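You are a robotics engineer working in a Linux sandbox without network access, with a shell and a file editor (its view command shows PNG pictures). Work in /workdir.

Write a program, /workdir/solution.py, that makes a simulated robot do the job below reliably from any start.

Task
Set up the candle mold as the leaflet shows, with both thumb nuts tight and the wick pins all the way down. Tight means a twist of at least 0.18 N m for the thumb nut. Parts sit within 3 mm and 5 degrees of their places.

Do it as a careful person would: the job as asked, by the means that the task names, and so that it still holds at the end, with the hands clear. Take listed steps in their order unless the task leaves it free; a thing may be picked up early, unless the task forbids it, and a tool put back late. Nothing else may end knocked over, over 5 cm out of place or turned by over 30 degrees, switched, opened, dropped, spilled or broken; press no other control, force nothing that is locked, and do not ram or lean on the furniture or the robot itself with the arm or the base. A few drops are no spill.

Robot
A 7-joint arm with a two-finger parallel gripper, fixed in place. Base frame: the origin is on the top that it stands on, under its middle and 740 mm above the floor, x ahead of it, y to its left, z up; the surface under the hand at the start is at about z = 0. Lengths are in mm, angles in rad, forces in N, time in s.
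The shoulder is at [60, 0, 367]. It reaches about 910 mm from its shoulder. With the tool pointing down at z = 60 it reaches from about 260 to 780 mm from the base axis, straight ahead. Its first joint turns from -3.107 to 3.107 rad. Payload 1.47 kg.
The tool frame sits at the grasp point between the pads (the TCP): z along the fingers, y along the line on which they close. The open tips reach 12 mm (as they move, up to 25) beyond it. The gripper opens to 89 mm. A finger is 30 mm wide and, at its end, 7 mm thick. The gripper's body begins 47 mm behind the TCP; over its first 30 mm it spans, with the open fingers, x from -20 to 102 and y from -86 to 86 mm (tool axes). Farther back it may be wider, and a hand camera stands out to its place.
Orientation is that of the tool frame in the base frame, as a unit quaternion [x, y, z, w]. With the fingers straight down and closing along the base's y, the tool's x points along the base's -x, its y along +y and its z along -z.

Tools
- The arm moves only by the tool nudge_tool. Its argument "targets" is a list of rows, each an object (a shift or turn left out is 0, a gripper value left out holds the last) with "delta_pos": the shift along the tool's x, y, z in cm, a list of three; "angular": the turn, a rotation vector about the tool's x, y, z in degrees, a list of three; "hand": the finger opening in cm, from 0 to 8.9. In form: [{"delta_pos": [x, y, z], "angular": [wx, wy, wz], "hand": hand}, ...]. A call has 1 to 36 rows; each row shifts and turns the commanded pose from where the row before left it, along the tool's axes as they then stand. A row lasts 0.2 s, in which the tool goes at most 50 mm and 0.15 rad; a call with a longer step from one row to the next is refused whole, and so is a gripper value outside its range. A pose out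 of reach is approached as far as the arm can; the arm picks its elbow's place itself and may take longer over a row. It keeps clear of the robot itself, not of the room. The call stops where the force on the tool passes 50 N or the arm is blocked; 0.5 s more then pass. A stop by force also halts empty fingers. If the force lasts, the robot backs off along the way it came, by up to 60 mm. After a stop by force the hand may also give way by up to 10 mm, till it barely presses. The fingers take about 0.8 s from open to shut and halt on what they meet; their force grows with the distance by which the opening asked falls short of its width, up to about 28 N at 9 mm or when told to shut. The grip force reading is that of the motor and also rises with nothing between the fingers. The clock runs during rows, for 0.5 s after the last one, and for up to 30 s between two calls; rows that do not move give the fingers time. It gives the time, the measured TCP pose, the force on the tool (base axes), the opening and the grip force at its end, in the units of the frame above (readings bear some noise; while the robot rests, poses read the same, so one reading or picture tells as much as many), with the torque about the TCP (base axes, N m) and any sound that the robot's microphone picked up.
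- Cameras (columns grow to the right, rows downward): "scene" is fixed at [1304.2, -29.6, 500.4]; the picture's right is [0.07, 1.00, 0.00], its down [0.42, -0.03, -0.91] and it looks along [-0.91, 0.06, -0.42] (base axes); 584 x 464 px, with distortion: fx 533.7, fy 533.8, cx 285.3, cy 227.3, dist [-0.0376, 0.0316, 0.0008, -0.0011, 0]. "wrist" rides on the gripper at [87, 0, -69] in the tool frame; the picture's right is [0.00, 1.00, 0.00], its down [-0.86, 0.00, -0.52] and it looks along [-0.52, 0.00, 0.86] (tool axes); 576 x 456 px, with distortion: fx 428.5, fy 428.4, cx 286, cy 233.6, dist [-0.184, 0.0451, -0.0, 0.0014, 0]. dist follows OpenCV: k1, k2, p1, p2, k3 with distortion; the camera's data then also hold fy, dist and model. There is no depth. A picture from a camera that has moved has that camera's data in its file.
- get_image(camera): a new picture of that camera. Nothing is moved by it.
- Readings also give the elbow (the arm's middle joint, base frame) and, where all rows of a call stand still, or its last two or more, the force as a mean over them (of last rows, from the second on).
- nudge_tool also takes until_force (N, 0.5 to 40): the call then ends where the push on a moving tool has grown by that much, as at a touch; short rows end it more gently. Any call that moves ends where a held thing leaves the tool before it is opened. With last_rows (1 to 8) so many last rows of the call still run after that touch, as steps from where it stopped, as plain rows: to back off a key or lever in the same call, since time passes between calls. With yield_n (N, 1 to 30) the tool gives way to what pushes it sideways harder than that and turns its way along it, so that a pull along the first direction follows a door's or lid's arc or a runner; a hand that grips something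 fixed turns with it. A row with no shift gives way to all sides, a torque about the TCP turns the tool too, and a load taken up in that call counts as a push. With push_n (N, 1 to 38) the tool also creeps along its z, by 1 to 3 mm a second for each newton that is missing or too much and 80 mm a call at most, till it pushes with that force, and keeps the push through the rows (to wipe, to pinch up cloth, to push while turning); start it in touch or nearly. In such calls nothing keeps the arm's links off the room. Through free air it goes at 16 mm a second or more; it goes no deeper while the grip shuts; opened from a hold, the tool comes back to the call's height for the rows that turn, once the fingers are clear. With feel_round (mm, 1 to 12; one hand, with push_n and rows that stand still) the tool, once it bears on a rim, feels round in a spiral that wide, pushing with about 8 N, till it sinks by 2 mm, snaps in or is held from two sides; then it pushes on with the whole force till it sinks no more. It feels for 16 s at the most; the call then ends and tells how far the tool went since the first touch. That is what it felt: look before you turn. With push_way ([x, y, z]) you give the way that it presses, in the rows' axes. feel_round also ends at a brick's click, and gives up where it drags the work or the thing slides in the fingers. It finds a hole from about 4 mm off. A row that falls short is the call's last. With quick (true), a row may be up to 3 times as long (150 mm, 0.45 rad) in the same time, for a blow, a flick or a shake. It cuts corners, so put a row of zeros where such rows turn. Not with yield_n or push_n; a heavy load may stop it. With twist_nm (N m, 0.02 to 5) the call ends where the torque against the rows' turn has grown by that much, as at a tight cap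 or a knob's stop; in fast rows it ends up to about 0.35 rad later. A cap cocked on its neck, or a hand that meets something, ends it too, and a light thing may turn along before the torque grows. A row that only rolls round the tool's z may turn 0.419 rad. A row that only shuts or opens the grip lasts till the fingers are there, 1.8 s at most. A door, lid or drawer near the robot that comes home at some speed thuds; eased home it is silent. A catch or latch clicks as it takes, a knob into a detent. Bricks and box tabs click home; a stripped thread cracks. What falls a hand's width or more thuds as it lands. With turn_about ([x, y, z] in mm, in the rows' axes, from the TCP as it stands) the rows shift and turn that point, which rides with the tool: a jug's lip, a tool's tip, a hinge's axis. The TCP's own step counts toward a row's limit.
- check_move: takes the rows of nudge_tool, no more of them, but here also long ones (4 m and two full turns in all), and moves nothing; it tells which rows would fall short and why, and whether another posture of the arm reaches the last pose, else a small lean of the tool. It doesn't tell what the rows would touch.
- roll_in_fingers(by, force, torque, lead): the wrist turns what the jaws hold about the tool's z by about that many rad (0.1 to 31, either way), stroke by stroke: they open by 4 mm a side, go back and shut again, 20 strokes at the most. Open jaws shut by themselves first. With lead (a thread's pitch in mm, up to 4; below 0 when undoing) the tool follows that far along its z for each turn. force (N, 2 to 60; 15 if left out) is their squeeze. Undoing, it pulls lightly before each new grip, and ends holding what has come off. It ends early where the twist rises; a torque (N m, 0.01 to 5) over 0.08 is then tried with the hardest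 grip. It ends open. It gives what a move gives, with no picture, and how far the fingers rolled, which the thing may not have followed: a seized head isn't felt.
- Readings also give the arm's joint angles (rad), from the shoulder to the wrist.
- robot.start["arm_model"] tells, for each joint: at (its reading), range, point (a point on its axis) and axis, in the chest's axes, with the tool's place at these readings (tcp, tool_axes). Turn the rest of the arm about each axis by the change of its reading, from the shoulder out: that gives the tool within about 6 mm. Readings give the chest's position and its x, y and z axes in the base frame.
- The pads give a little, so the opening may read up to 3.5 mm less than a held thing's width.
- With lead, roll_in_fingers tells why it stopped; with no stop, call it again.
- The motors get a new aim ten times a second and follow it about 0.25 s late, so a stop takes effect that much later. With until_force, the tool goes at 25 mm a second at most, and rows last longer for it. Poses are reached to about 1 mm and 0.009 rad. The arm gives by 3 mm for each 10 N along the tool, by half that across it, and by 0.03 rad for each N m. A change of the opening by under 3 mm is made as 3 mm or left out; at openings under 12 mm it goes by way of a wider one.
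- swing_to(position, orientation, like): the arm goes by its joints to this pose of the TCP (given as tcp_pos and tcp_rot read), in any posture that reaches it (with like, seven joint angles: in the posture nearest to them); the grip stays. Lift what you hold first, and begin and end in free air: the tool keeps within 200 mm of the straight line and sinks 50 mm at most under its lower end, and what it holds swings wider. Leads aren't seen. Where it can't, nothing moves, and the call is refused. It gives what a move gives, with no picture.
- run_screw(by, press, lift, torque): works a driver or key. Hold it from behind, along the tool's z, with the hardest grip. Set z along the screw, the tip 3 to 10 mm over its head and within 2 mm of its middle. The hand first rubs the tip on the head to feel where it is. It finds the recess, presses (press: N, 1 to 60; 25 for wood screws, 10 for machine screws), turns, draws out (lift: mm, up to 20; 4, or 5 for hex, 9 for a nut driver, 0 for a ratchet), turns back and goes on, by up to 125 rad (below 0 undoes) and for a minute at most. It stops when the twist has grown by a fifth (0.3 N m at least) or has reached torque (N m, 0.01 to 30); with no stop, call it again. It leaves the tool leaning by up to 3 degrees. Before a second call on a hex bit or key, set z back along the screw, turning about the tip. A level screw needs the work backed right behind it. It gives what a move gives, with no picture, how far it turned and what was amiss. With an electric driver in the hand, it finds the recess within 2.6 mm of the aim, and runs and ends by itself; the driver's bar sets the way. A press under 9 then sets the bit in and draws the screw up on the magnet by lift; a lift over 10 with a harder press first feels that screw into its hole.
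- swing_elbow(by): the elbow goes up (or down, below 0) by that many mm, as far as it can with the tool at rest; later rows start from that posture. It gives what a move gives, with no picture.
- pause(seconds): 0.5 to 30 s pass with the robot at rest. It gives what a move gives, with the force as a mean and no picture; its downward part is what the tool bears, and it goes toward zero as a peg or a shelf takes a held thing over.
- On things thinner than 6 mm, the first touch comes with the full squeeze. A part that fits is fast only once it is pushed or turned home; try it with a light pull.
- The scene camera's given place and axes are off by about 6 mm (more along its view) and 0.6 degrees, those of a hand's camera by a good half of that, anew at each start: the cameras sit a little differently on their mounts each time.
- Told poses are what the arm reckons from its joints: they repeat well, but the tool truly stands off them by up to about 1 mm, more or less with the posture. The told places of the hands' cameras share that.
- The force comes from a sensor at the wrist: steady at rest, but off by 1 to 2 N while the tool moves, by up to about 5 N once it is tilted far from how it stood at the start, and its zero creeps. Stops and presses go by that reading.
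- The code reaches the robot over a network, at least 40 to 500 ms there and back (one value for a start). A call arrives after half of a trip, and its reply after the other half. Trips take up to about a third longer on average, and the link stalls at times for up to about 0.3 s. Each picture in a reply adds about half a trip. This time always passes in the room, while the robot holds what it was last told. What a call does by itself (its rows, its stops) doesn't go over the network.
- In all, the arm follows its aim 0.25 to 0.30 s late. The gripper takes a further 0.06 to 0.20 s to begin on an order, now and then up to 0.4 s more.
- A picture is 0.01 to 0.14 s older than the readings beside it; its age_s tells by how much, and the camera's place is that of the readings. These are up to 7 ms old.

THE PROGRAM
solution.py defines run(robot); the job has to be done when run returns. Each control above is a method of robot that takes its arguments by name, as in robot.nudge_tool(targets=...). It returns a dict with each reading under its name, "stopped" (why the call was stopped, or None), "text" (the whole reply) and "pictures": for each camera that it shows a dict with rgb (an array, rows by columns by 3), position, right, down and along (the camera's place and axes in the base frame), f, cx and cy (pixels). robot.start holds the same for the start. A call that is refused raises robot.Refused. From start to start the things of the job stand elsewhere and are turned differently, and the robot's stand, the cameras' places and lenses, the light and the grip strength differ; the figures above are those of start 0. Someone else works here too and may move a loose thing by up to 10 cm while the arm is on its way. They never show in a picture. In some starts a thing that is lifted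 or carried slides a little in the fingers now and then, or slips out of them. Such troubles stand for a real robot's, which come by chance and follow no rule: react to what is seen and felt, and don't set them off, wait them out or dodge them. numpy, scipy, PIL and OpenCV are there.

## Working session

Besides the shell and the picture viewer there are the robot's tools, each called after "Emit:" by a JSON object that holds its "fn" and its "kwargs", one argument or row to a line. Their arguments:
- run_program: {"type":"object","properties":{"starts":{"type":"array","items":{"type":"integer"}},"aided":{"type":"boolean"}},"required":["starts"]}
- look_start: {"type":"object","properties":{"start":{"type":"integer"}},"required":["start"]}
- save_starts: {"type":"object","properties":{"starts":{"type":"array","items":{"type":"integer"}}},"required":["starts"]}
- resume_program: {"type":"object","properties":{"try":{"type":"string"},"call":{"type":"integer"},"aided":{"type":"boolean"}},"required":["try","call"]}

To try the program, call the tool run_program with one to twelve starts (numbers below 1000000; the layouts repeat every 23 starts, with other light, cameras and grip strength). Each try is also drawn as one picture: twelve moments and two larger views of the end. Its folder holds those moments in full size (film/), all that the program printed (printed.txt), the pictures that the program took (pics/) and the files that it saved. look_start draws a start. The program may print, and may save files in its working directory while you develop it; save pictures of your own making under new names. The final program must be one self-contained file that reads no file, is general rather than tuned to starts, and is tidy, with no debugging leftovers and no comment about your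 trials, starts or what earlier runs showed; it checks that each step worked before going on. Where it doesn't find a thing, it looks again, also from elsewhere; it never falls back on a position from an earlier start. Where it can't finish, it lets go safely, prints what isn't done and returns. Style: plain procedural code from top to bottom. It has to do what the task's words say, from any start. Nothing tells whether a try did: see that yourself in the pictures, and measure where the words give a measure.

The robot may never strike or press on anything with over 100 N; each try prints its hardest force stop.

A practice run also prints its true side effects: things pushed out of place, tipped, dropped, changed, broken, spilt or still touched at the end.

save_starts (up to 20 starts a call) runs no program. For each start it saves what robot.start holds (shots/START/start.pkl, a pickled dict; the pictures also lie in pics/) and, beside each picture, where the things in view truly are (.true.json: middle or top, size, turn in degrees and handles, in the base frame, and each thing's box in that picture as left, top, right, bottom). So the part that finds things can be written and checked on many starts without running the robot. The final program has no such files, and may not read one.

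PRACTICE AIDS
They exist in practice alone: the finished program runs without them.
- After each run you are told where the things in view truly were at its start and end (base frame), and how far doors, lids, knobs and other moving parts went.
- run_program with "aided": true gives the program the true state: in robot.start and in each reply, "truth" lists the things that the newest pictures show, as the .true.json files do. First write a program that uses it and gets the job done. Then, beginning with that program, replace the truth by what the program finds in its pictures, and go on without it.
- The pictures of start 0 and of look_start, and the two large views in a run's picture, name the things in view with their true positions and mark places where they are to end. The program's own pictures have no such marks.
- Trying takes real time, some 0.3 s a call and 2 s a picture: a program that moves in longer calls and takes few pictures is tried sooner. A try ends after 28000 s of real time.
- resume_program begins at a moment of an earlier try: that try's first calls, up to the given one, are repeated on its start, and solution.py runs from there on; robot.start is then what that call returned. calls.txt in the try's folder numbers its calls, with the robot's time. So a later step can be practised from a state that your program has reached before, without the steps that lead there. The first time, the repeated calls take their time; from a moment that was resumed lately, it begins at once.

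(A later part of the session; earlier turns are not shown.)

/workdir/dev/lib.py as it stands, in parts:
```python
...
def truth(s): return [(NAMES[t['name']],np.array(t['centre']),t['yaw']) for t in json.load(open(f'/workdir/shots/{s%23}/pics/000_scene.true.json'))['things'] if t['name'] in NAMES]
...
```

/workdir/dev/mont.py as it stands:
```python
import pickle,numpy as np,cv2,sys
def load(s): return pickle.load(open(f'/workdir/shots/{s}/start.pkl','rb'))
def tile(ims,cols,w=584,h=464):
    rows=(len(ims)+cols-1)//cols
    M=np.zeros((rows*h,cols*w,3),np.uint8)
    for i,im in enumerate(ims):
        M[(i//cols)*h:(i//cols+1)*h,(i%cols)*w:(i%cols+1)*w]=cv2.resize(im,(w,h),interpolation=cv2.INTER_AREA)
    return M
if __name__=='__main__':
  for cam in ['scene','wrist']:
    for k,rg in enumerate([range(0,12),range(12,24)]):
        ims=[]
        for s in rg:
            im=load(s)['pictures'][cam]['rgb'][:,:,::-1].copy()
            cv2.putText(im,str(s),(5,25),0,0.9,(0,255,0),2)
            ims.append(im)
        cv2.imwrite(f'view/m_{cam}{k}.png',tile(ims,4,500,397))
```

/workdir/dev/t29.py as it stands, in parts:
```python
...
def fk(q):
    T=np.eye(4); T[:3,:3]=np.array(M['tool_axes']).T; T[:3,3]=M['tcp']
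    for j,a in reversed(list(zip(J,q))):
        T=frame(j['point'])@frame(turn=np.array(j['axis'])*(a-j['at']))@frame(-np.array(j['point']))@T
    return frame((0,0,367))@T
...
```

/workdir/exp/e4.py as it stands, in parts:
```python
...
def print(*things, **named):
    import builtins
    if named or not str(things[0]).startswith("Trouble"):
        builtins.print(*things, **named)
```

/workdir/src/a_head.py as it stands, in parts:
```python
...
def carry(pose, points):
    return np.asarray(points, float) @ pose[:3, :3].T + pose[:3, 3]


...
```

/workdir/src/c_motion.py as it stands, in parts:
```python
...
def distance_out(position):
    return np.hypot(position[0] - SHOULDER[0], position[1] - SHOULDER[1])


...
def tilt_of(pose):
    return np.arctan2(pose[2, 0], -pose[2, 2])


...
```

```bash
cd /workdir; cat dev/t30.py; echo ------; cat dev/t23.py; echo -----; cat dev/lib.py; ls runs | tail -30; ls shots
```

```text
from t29 import *
rows=[]
for f in sorted(glob.glob('runs/018*/log.pkl')+glob.glob('runs/02[0345]*/log.pkl')):
    L=pickle.load(open(f,'rb')); q=None
    for i,(n,a,r) in enumerate(L):
        if 'joint angles' not in r: continue
        if n=='swing_to' and q is not None and i>4:
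            P=[fk(x) for x in np.linspace(q,r['joint angles'],15)]; z=[p[2,3] for p in P]
            rows.append((min(z[0],z[-1])-min(z),min(z),f[5:-8],i,tilt_of(P[0]),tilt_of(P[-1]),np.arccos(np.clip(P[0][:3,2]@P[-1][:3,2],-1,1)),distance_out(P[0][:3,3]),distance_out(P[-1][:3,3]),q[2],r['joint angles'][2],q[4],r['joint angles'][4],r['grip_width']))
        q=r['joint angles']
R=[r for r in rows if max(r[4],r[5])<0.7 and min(r[4],r[5])>-0.5]
print(len(R),np.percentile([r[0] for r in R],[50,90,99,100]))
R.sort(key=lambda r:-r[0])
for r in R[:22]: print([round(float(x),1) if isinstance(x,float) else x for x in r])
------
from lib import *
import lib, multiprocessing as mp
lib.trace=lambda *a:None
def job_at(run,step):
    for f in glob.glob(run+'/job_*.pkl'):
        c,n,j=pickle.load(open(f,'rb'))
        if n==step: return j
def chain(job,part,goal):
    kind=part['kind']; log=[]
    for n in range(6):
        plan=plan_grip(job,part,[raised(goal,30*lying(part['pose']))],grips_for(part,True))
        if plan: return log+['ok']
        for places in resting_poses(job,part):
            plan=plan or plan_grip(job,part,places,grips_for(part,False))
        if not plan: return log+['STUCK']
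        place=plan[2]; part['pose']=turned_over(kind,place) if kind in TUBES and place[2,2]<-.8 else place
        log.append('L' if lying(place) else 'U' if upright(part['pose']) else 'I')
    return log+['LOOP']
def case(a):
    run,step,seed,inv=a; rng=np.random.default_rng(seed); job=job_at(run,step)
    if job is None: return None
    st=steps_of(job)[step+1]; part=st[2]; kind=part['kind']
    if part['pose'] is None: return None
    goal=tube_place(job,kind) if kind in TUBES else job['mold']@level(st[3],0,116.6 if kind=='nut' else 122)
    pts=obstacles(job,part); 
    for _ in range(200):
        u=rng.random()**1.5; c=part['pose'][:2,3]*(1-u)+goal[:2,3]*u+rng.normal(0,45,2)
        pose=turned_over(kind,level(*c,15,rng.uniform(0,6))) if inv else laid(kind,(*c,HALF[kind]),rng.uniform(0,6.28))
        hull=bounds(kind,pose)[:,:2].astype(np.float32); low=pts[pts[:,2]<(12 if kind=='pin' else 40)]; low=low[np.linalg.norm(low[:,:2]-c,axis=1)<120]
        m=abs(between(job['mold'],level(*c,0))[:2,3])
        if (m<(144,42)).all() or behind_leaflet(job,pose) or (abs(between(job['mold'],level(*c,0))[:2,3]-(299,41))<(76,21)).all(): continue
        if not any(cv2.pointPolygonTest(hull,(float(p[0]),float(p[1])),True)>0 for p in low): break
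    part['pose']=pose; t=time.time(); r=chain(job,part,goal)
    return kind+(' inv' if inv else ''),''.join(r),distance_out(c),time.time()-t,a,between(job['mold'],pose)
if __name__=='__main__':
    runs=sorted(glob.glob('runs/020*'))+sorted(glob.glob('runs/018*'))[:8]
    A=[(r,s,k+7*s+100*i,inv) for i,r in enumerate(runs) for s,inv in ((1,0),(2,0),(3,0),(5,0),(6,1),(8,0),(9,0),(10,0)) for k in range(2) if len(sys.argv)<2 or str(s) in sys.argv[1:]]
    R=[r for r in mp.Pool(os.cpu_count()).map(case,A) if r]
    import collections
    for k in sorted({r[0] for r in R}): print(k,collections.Counter(r[1] for r in R if r[0]==k).most_common(),'max cpu',round(max(r[3] for r in R if r[0]==k)))
    pickle.dump(R,open('/tmp/t23.pkl','wb'))
-----
import glob,json,pickle,sys,time,os
import numpy as np, cv2
np.set_printoptions(suppress=True,precision=2,linewidth=200)
exec(''.join(open(f).read() for f in sorted(glob.glob('/workdir/src/[a-y]_*.py'))))
trace=print; checkpoint=lambda *a:None
def loadpic(f):
    j=json.load(open(f[:-4]+'.json')); j['rgb']=cv2.imread(f)[:,:,::-1].copy(); return j
def start(s): return pickle.load(open(f'/workdir/shots/{s}/start.pkl','rb'))
NAMES={'round mold tube':'round tube','square mold tube':'square tube','hexagonal mold tube':'hexagonal tube','wick bridge':'bridge','wick pin':'pin','thumb nut':'nut'}
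def truth(s): return [(NAMES[t['name']],np.array(t['centre']),t['yaw']) for t in json.load(open(f'/workdir/shots/{s%23}/pics/000_scene.true.json'))['things'] if t['name'] in NAMES]
def overlay(view,kind,pose,k=2,reach=2):
    im=cv2.resize(np.clip(view['image'],0,255).astype(np.uint8)[...,::-1],None,fx=k,fy=k,interpolation=cv2.INTER_CUBIC)
    e=find_edges(view,kind,pose,reach); m=misfit(view,pose,e)
    for p,f,r in zip(project(view,carry(pose,e[0])),e[3],m):
        cv2.circle(im,(int((p[0]+.5)*k*4-2),int((p[1]+.5)*k*4-2)),4,(0,255,0) if f and abs(r)<.9 else (255,0,255),-1,cv2.LINE_AA,2)
    return im
def views_of(run,error=None):
    L=pickle.load(open(run+'/log.pkl','rb')); fs=sorted(glob.glob(run+'/pics/*_wrist.png'))[1:]
    if error is None: error=pickle.load(open(run+'/cal.pkl','rb'))[1]
    out=[]; last=None; k=0
    for i,(n,a,r) in enumerate(L):
        if 'tcp_pos' in r: last=r
        if n=='get_image' and a['camera']=='wrist':
            p=dict(r['pictures']['wrist']); p['rgb']=cv2.imread(fs[k])[:,:,::-1].copy(); v=make_view(p); v['file']=fs[k]; k+=1
            v['pose']=v['told']@error; v['tool']=frame(last['tcp_pos'],Rotation.from_quat(last['tcp_rot']).as_rotvec()); v['fingers']=hand_boxes(last['grip_width'])[:8]; v['call']=i; v['truth']=r.get('truth'); v['opening']=last['grip_width']
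            out.append(v)
    return out
def crop(view,kind,pose,half=32,k=5,marks=True):
    c=project(view,pose[:3,3]); im=overlay(view,kind,pose,k) if marks else cv2.resize(np.clip(view['image'],0,255).astype(np.uint8)[...,::-1],None,fx=k,fy=k,interpolation=cv2.INTER_CUBIC)
    return cv2.getRectSubPix(im,(2*half*k,2*half*k),(float(c[0]*k),float(c[1]*k)))
sys.path.insert(0,'/workdir/dev')
from mont import tile
020_start33
020_start36
020_start41
020_start9
021_start0
021_start1
021_start13
021_start14
021_start16
021_start3
021_start5
021_start8
022_start100
022_start101
022_start102
022_start103
023_start100
023_start103
024_start10
024_start3
024_start5
024_start6
025_start1
025_start12
025_start14
025_start17
025_start19
025_start2
025_start22
025_start7
0
1
10
11
12
13
14
15
16
17
18
19
2
20
21
22
23
24
25
26
27
28
29
3
30
31
32
33
34
35
36
37
38
39
4
5
6
7
8
9
```

```bash
cd /workdir; cat exp/e4.py; cat dev/t25.py; cat dev/show.py
```

```text
_travel, _rng, _events = travel, None, []
_CHANCE = {"round tube": 0.35, "square tube": 0.35, "hexagonal tube": 0.35, "bridge": 0.6, "nut": 0.35, "pin": 0.35}


def travel(job, goal, height=CLEAR_HEIGHT + 30, opening=None):
    global _rng
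    part = job["held"]
    if _rng is None:
        _rng = np.random.default_rng(int(abs(job["tool"][:3, 3]).sum() * 10) + int(job["robot"].start["pictures"]["scene"]["f"] * 10))
    if part is not None and "tested" not in part:
        part["tested"] = True
        if _rng.random() < _CHANCE[part["kind"]]:
            rows = rows_along(job["aim"], arc(job["aim"], no_lower(goal, height)), 40)[:36]
            at = int(_rng.integers(len(rows)))
            rows[at]["hand"] = min(8.9, job["opening"] / 10 + 1.2)
            note(job, job["robot"].nudge_tool(targets=(rows + [{}] * 4)[:at + 4][:36]))
            job["aim"] = job["tool"]
            job["robot"].pause(seconds=2)
            set_opening(job, 0)
            reply = job["robot"].get_image(camera="scene")
            trace("## dropped", part["name"], at, len(rows), [(t["centre"], t.get("tilt")) for t in reply.get("truth", []) if t["name"].split()[-1] == part["kind"].split()[-1] and (part["kind"] not in TUBES or t["name"][:3] == part["kind"][:3])])
            _events.append(part["name"])
            raise RuntimeError("test drop")
    _travel(job, goal, height, opening)


def tighten_nuts(job, *_):
    pass


def persevere(job, step, *arguments):
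    if _hopeless or step is step_back:
        return True
    for _ in range(4):
        if succeeds(job, step, *arguments):
            return True
        succeeds(job, recover) or succeeds(job, recover) or succeeds(job, let_go)
    part = arguments[0]
    trace("## FAILED", part["name"])
    print("FAILED", part["name"])
    succeeds(job, let_go)
    part["placed"], part["pose"] = True, level(2000, 2000, 100)
    if part["kind"] not in ("pin", "nut"):
        _hopeless.append(1)
    return True


_hopeless = []


def print(*things, **named):
    import builtins
    if named or not str(things[0]).startswith("Trouble"):
        builtins.print(*things, **named)
from lib import *
R=pickle.load(open('/tmp/t23.pkl','rb'))
im=np.full((700,1400,3),255,np.uint8)
P=lambda p:(int(500+2*p[0]),int(300-2*p[1]))
def poly(c,col): cv2.polylines(im,[np.array([P(p) for p in c])],True,col,1,cv2.LINE_AA)
poly(rectangle(*PLATE),(0,0,0)); poly(rectangle(76,21,0)+(299,41,0),(0,0,0)); poly(rectangle(166,11,0),(0,0,0))
for k,r,d,t,a,p in R:
    if len(sys.argv)>1 and k!=sys.argv[1]: continue
    kind=k.replace(' inv','')
    col=(0,0,255) if 'STUCK' in r else (255,0,0) if 'LOOP' in r else (0,170,0)
    if kind=='pin':
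        cv2.line(im,P(carry(p,(0,0,0))),P(carry(p,(0,0,-105))),col,1,cv2.LINE_AA)
        poly(carry(p,[(0,8,0),(0,-8,0),(0,-8,-26),(0,8,-26)]),col)
    else: poly(bounds(kind,p),col)
    if 'ok' not in r: cv2.putText(im,str(int(d)),P(p[:3,3]),0,0.4,col,1,cv2.LINE_AA)
cv2.imwrite('view/a.png',im)
import pickle,sys
L=pickle.load(open(sys.argv[1]+'/log.pkl','rb'))
for s in sys.argv[2:]:
    a,b=(s.split('-')*2)[:2]
    for i in range(int(a),int(b)+1):
        n,k,r=L[i]; print(i,n,{x:(len(v) if x=='targets' else v) for x,v in k.items() if x not in('like','orientation','position')},r.get('tcp_pos'),r.get('ft_force'),r.get('grip_width'),r.get('joint angles'),(r.get('stopped') or '')[:60], r['text'][:150] if 'refused' in n else '')
```

```bash
cd /workdir; cat > dev/t31.py <<'EOF'
from t29 import *
rows=[]
for f in sorted(glob.glob('runs/018*/log.pkl')+glob.glob('runs/02[0345]*/log.pkl')):
    L=pickle.load(open(f,'rb')); q=None
    for i,(n,a,r) in enumerate(L):
        if 'joint angles' not in r: continue
        if n=='swing_to' and q is not None and i>4:
            P=[fk(x) for x in np.linspace(q,r['joint angles'],15)]; z=[p[2,3] for p in P]
            rows.append((min(z[0],z[-1])-min(z),min(z),abs(tilt_of(P[0])-tilt_of(P[-1])),np.linalg.norm(P[0][:3,2]-P[-1][:3,2]),abs(q[2]),abs(r['joint angles'][2]),max(abs(tilt_of(P[0])),abs(tilt_of(P[-1]))),abs(distance_out(P[0][:3,3])-distance_out(P[-1][:3,3]))))
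        q=r['joint angles']
R=np.array(rows); R=R[R[:,1]<230]
print(len(R))
for name,m in (('tilt',(R[:,2]>0.6)|(R[:,4]>0.6)),('axis',(R[:,3]>0.6)|(R[:,4]>0.6)),('steep',(R[:,6]>0.6)|(R[:,4]>0.6))):
    print(name,m.mean(),np.percentile(R[~m,0],[50,90,99,100]),np.percentile(R[m,0],[50,90,99,100]))
m=(R[:,2]>0.6)|(R[:,4]>0.6)
X=R[~m]; print(X[np.argsort(-X[:,0])[:15]])
EOF
python3 dev/t31.py
```

```text
1491
tilt 0.09926224010731052 [ 0.    0.83  9.11 25.71] [  0.    34.24 101.93 136.59]
axis 0.09859154929577464 [ 0.    0.82  9.11 25.71] [  0.    34.36 102.14 136.59]
steep 0.0892018779342723 [ 0.    0.88  9.38 25.71] [  0.27  35.97 104.98 136.59]
[[ 25.71 146.05   0.01   0.59   0.47   0.52   0.31  61.07]
 [ 14.9  152.27   0.     0.51   0.55   0.27   0.54 109.97]
 [ 14.79 153.26   0.     0.48   0.56   0.26   0.54 110.36]
 [ 10.41 164.99   0.54   0.54   0.32   0.01   0.54   0.22]
 [ 10.24 155.35   0.54   0.53   0.25   0.01   0.54  13.21]
 [  9.84 166.53   0.55   0.53   0.03   0.32   0.54   1.02]
 [  9.76 165.95   0.54   0.53   0.01   0.27   0.54   8.17]
 [  9.72 156.42   0.54   0.53   0.23   0.     0.54  11.42]
 [  9.61 166.56   0.55   0.53   0.02   0.05   0.55   2.56]
 [  9.6  166.15   0.54   0.54   0.02   0.02   0.55  61.11]
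 [  9.54 157.47   0.     0.18   0.24   0.59   0.3  252.18]
 [  9.27 215.93   0.46   0.36   0.18   0.43   0.3   25.66]
 [  9.19 166.44   0.54   0.54   0.01   0.     0.54  60.14]
 [  9.11 166.8    0.54   0.53   0.05   0.32   0.54   0.58]
 [  9.11 165.34   0.55   0.54   0.01   0.01   0.55  59.52]]
```

```bash
cd /workdir; cat > dev/t32.py <<'EOF'
from lib import *
seen=set()
for r in sorted(glob.glob('runs/01[89]*')+glob.glob('runs/02*')):
    fs=sorted(glob.glob(r+'/job_*.pkl'),key=lambda f:int(f.split('_')[-1][:-4]))
    if not fs: continue
    c,n,j=pickle.load(open(fs[0],'rb'))
    s=int(r.split('start')[1])%23
    if j.get('leaflet') is None: print(r,'none'); continue
    inv=np.linalg.inv(j['mold']); a,b=carry(inv,np.array(j['leaflet']))[:,:2]
    nuts=[carry(inv,c_)[:2].round() for k,c_,y in truth(s) if k in('nut',)]
    print(s,r[5:],a.round(),b.round(),round(np.linalg.norm(a-b)),'nuts',nuts)
EOF
python3 dev/t32.py | sort -n
```

```text
0 018_start0 [-240.  188.] [180. 236.] 423 nuts [array([ 314., -130.]), array([173., -46.])]
0 019_start0 [-240.  188.] [180. 236.] 423 nuts [array([ 314., -130.]), array([173., -46.])]
0 021_start0 [-240.  188.] [180. 236.] 423 nuts [array([ 315., -130.]), array([173., -46.])]
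1 018_start1 [-195.  218.] [190. 189.] 386 nuts [array([449., -57.]), array([172., -97.])]
1 019_start1 [-195.  218.] [190. 189.] 386 nuts [array([449., -57.]), array([172., -97.])]
1 020_start24 [-209.  221.] [189. 190.] 400 nuts [array([451., -58.]), array([175., -99.])]
1 021_start1 [-209.  221.] [190. 189.] 400 nuts [array([449., -56.]), array([172., -97.])]
1 025_start1 [-195.  218.] [190. 189.] 386 nuts [array([449., -57.]), array([172., -97.])]
2 025_start2 [-294.  159.] [ 32. 195.] 327 nuts [array([ -10., -114.]), array([256., -83.])]
3 019_start3 [-232.  212.] [188. 224.] 420 nuts [array([183., -79.]), array([39., 88.])]
3 021_start3 [-233.  211.] [187. 225.] 420 nuts [array([183., -78.]), array([39., 88.])]
3 024_start3 [-233.  211.] [187. 225.] 420 nuts [array([183., -78.]), array([39., 88.])]
4 018_start4 [-308.  159.] [112. 188.] 421 nuts [array([254., 140.]), array([194., 157.])]
4 020_start27 [-308.  159.] [112. 188.] 421 nuts [array([254., 141.]), array([194., 158.])]
5 019_start5 [-123.  212.] [297. 163.] 423 nuts [array([290., 105.]), array([146.,  83.])]
5 021_start5 [-124.  212.] [296. 164.] 423 nuts [array([290., 106.]), array([146.,  83.])]
5 024_start5 [-124.  212.] [300. 164.] 427 nuts [array([290., 106.]), array([146.,  83.])]
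6 018_start6 [-183.  232.] [241. 215.] 424 nuts [array([ 60., 147.]), array([118., 171.])]
6 020_start29 [-176.  224.] [240. 220.] 416 nuts [array([ 60., 145.]), array([118., 169.])]
6 024_start6 [-179.  229.] [241. 215.] 420 nuts [array([ 60., 147.]), array([118., 170.])]
7 018_start7 [-107.  220.] [317. 235.] 424 nuts [array([151., 149.]), array([ 121., -140.])]
7 020_start30 [-107.  220.] [305. 231.] 412 nuts [array([152., 150.]), array([ 122., -139.])]
7 025_start7 [-107.  220.] [317. 235.] 424 nuts [array([151., 149.]), array([ 122., -140.])]
8 019_start8 [-256.  236.] [164. 236.] 420 nuts [array([68., 86.]), array([345.,  98.])]
8 021_start8 [-248.  237.] [164. 236.] 412 nuts [array([68., 86.]), array([345.,  98.])]
8 023_start100 [-256.  240.] [164. 236.] 420 nuts [array([70., 84.]), array([347.,  98.])]
9 018_start9 [-196.  216.] [228. 236.] 424 nuts [array([242., -60.]), array([ 216., -138.])]
9 020_start9 [-191.  217.] [229. 235.] 420 nuts [array([243., -60.]), array([ 216., -138.])]
10 018_start10 [-123.  177.] [297. 211.] 422 nuts [array([ 365., -113.]), array([75., 93.])]
10 020_start33 [-120.  176.] [296. 212.] 418 nuts [array([ 367., -110.]), array([76., 95.])]
10 024_start10 [-124.  176.] [296. 212.] 422 nuts [array([ 366., -112.]), array([75., 93.])]
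11 018_start11 [-208.  184.] [212. 196.] 420 nuts [array([314., 105.]), array([214., -97.])]
11 020_start11 [-208.  184.] [212. 196.] 420 nuts [array([314., 105.]), array([214., -96.])]
11 023_start103 [-207.  185.] [213. 195.] 420 nuts [array([315., 103.]), array([214., -98.])]
12 018_start12 [-229.  223.] [191. 205.] 420 nuts [array([282., 115.]), array([390., -65.])]
12 025_start12 [-229.  223.] [191. 205.] 420 nuts [array([282., 115.]), array([390., -64.])]
13 019_start13 [-264.  221.] [156. 220.] 420 nuts [array([273., 147.]), array([145., 165.])]
13 020_start36 [-264.  220.] [156. 224.] 420 nuts [array([273., 148.]), array([145., 166.])]
13 021_start13 [-264.  220.] [156. 228.] 420 nuts [array([272., 148.]), array([144., 166.])]
14 019_start14 [-271.  164.] [133. 155.] 405 nuts [array([122., 102.]), array([207., 170.])]
14 021_start14 [-272.  164.] [124. 153.] 396 nuts [array([122., 102.]), array([207., 170.])]
14 025_start14 [-272.  164.] [124. 153.] 396 nuts [array([122., 102.]), array([207., 170.])]
15 020_start15 [-187.  173.] [225. 219.] 415 nuts [array([103.,  84.]), array([  72., -240.])]
16 019_start16 [-208.  137.] [205. 227.] 422 nuts [array([104.,  85.]), array([238., 144.])]
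16 021_start16 [-212.  136.] [205. 228.] 426 nuts [array([105.,  85.]), array([238., 144.])]
17 018_start17 [-201.  203.] [215. 237.] 417 nuts [array([312., 120.]), array([173.,  80.])]
17 025_start17 [-200.  204.] [216. 236.] 417 nuts [array([312., 120.]), array([173.,  79.])]
18 018_start18 [-288.  176.] [132. 236.] 424 nuts [array([353., 156.]), array([  12., -198.])]
18 020_start41 [-288.  175.] [132. 236.] 424 nuts [array([353., 157.]), array([  13., -198.])]
19 018_start19 [-309.  167.] [123. 180.] 432 nuts [array([219., -64.]), array([ 259., -152.])]
19 025_start19 [-308.  168.] [124. 180.] 432 nuts [array([219., -64.]), array([ 259., -152.])]
21 020_start21 [-304.  204.] [116. 160.] 422 nuts [array([56., 97.]), array([223., 134.])]
22 020_start22 [-264.  212.] [164. 212.] 428 nuts [array([190.,  97.]), array([183., -62.])]
22 025_start22 [-264.  212.] [164. 212.] 428 nuts [array([190.,  97.]), array([184., -62.])]
```

```bash
cd /workdir; python3 - <<'EOF'
import json
for s in (14,3):
    for t in json.load(open(f'shots/{s}/pics/000_scene.true.json'))['things']: print(s,{k:v for k,v in t.items() if k!='box'})
EOF
```

```text
14 {'name': 'round mold tube', 'centre': [309.0, 141.0, 33.0], 'size': [50.0, 50.0, 66.0], 'yaw': 4.0, 'tilt': 0, 'foot_top_z': [0.0, 66.0]}
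14 {'name': 'square mold tube', 'centre': [376.0, -101.0, 33.0], 'size': [47.0, 47.0, 66.0], 'yaw': -51.0, 'tilt': 0, 'foot_top_z': [0.0, 66.0]}
14 {'name': 'hexagonal mold tube', 'centre': [548.0, 15.0, 33.0], 'size': [57.0, 49.0, 66.0], 'yaw': 118.0, 'tilt': 0, 'foot_top_z': [0.0, 66.0]}
14 {'name': 'wick bridge', 'centre': [473.0, -314.0, 7.0], 'size': [280.0, 26.0, 14.0], 'yaw': 127.0, 'tilt': 0, 'foot_top_z': [0.0, 14.0]}
14 {'name': 'wick pin', 'centre': [658.0, -186.0, 59.0], 'size': [16.0, 16.0, 105.0], 'yaw': -45.0, 'tilt': 2, 'foot_top_z': [6.0, 112.0]}
14 {'name': 'wick pin', 'centre': [695.0, -223.0, 59.0], 'size': [16.0, 16.0, 105.0], 'yaw': -45.0, 'tilt': 1, 'foot_top_z': [6.0, 111.0]}
14 {'name': 'wick pin', 'centre': [733.0, -260.0, 59.0], 'size': [16.0, 16.0, 105.0], 'yaw': -45.0, 'tilt': 1, 'foot_top_z': [6.0, 111.0]}
14 {'name': 'thumb nut', 'centre': [613.0, -55.0, 8.0], 'size': [27.0, 27.0, 15.0], 'yaw': -121.0, 'tilt': 0, 'foot_top_z': [0.0, 15.0]}
14 {'name': 'thumb nut', 'centre': [721.0, -67.0, 8.0], 'size': [27.0, 27.0, 15.0], 'yaw': -91.0, 'tilt': 0, 'foot_top_z': [0.0, 15.0]}
3 {'name': 'round mold tube', 'centre': [248.0, 729.0, 33.0], 'size': [50.0, 50.0, 66.0], 'yaw': 80.0, 'tilt': 0, 'foot_top_z': [0.0, 66.0]}
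3 {'name': 'square mold tube', 'centre': [411.0, 500.0, 33.0], 'size': [47.0, 47.0, 66.0], 'yaw': -88.0, 'tilt': 0, 'foot_top_z': [0.0, 66.0]}
3 {'name': 'hexagonal mold tube', 'centre': [151.0, 646.0, 33.0], 'size': [57.0, 49.0, 66.0], 'yaw': 135.0, 'tilt': 0, 'foot_top_z': [0.0, 66.0]}
3 {'name': 'wick bridge', 'centre': [114.0, 442.0, 7.0], 'size': [280.0, 26.0, 14.0], 'yaw': 114.0, 'tilt': 0, 'foot_top_z': [0.0, 14.0]}
3 {'name': 'wick pin', 'centre': [334.0, 203.0, 59.0], 'size': [16.0, 16.0, 105.0], 'yaw': -90.0, 'tilt': 2, 'foot_top_z': [6.0, 112.0]}
3 {'name': 'wick pin', 'centre': [333.0, 151.0, 59.0], 'size': [16.0, 16.0, 105.0], 'yaw': -90.0, 'tilt': 1, 'foot_top_z': [6.0, 111.0]}
3 {'name': 'wick pin', 'centre': [334.0, 98.0, 59.0], 'size': [16.0, 16.0, 105.0], 'yaw': -90.0, 'tilt': 1, 'foot_top_z': [6.0, 111.0]}
3 {'name': 'thumb nut', 'centre': [215.0, 267.0, 8.0], 'size': [27.0, 27.0, 15.0], 'yaw': 37.0, 'tilt': 0, 'foot_top_z': [0.0, 15.0]}
3 {'name': 'thumb nut', 'centre': [382.0, 410.0, 8.0], 'size': [27.0, 27.0, 15.0], 'yaw': -59.0, 'tilt': 0, 'foot_top_z': [0.0, 15.0]}
3 {'name': 'kitchen scale tare button', 'centre': [471.0, -109.0, 19.0], 'handles': [[471.0, -109.0, 21.0]], 'moves': 'slides', 'axis': [0.0, 0.0, -1.0], 'now': -0.0, 'shut_open': [0.0, 2.0]}
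3 {'name': 'kitchen scale', 'centre': [565.0, -70.0, 9.0], 'size': [170.0, 220.0, 18.0], 'yaw': -100.0, 'tilt': 0, 'foot_top_z': [0.0, 18.0]}
```

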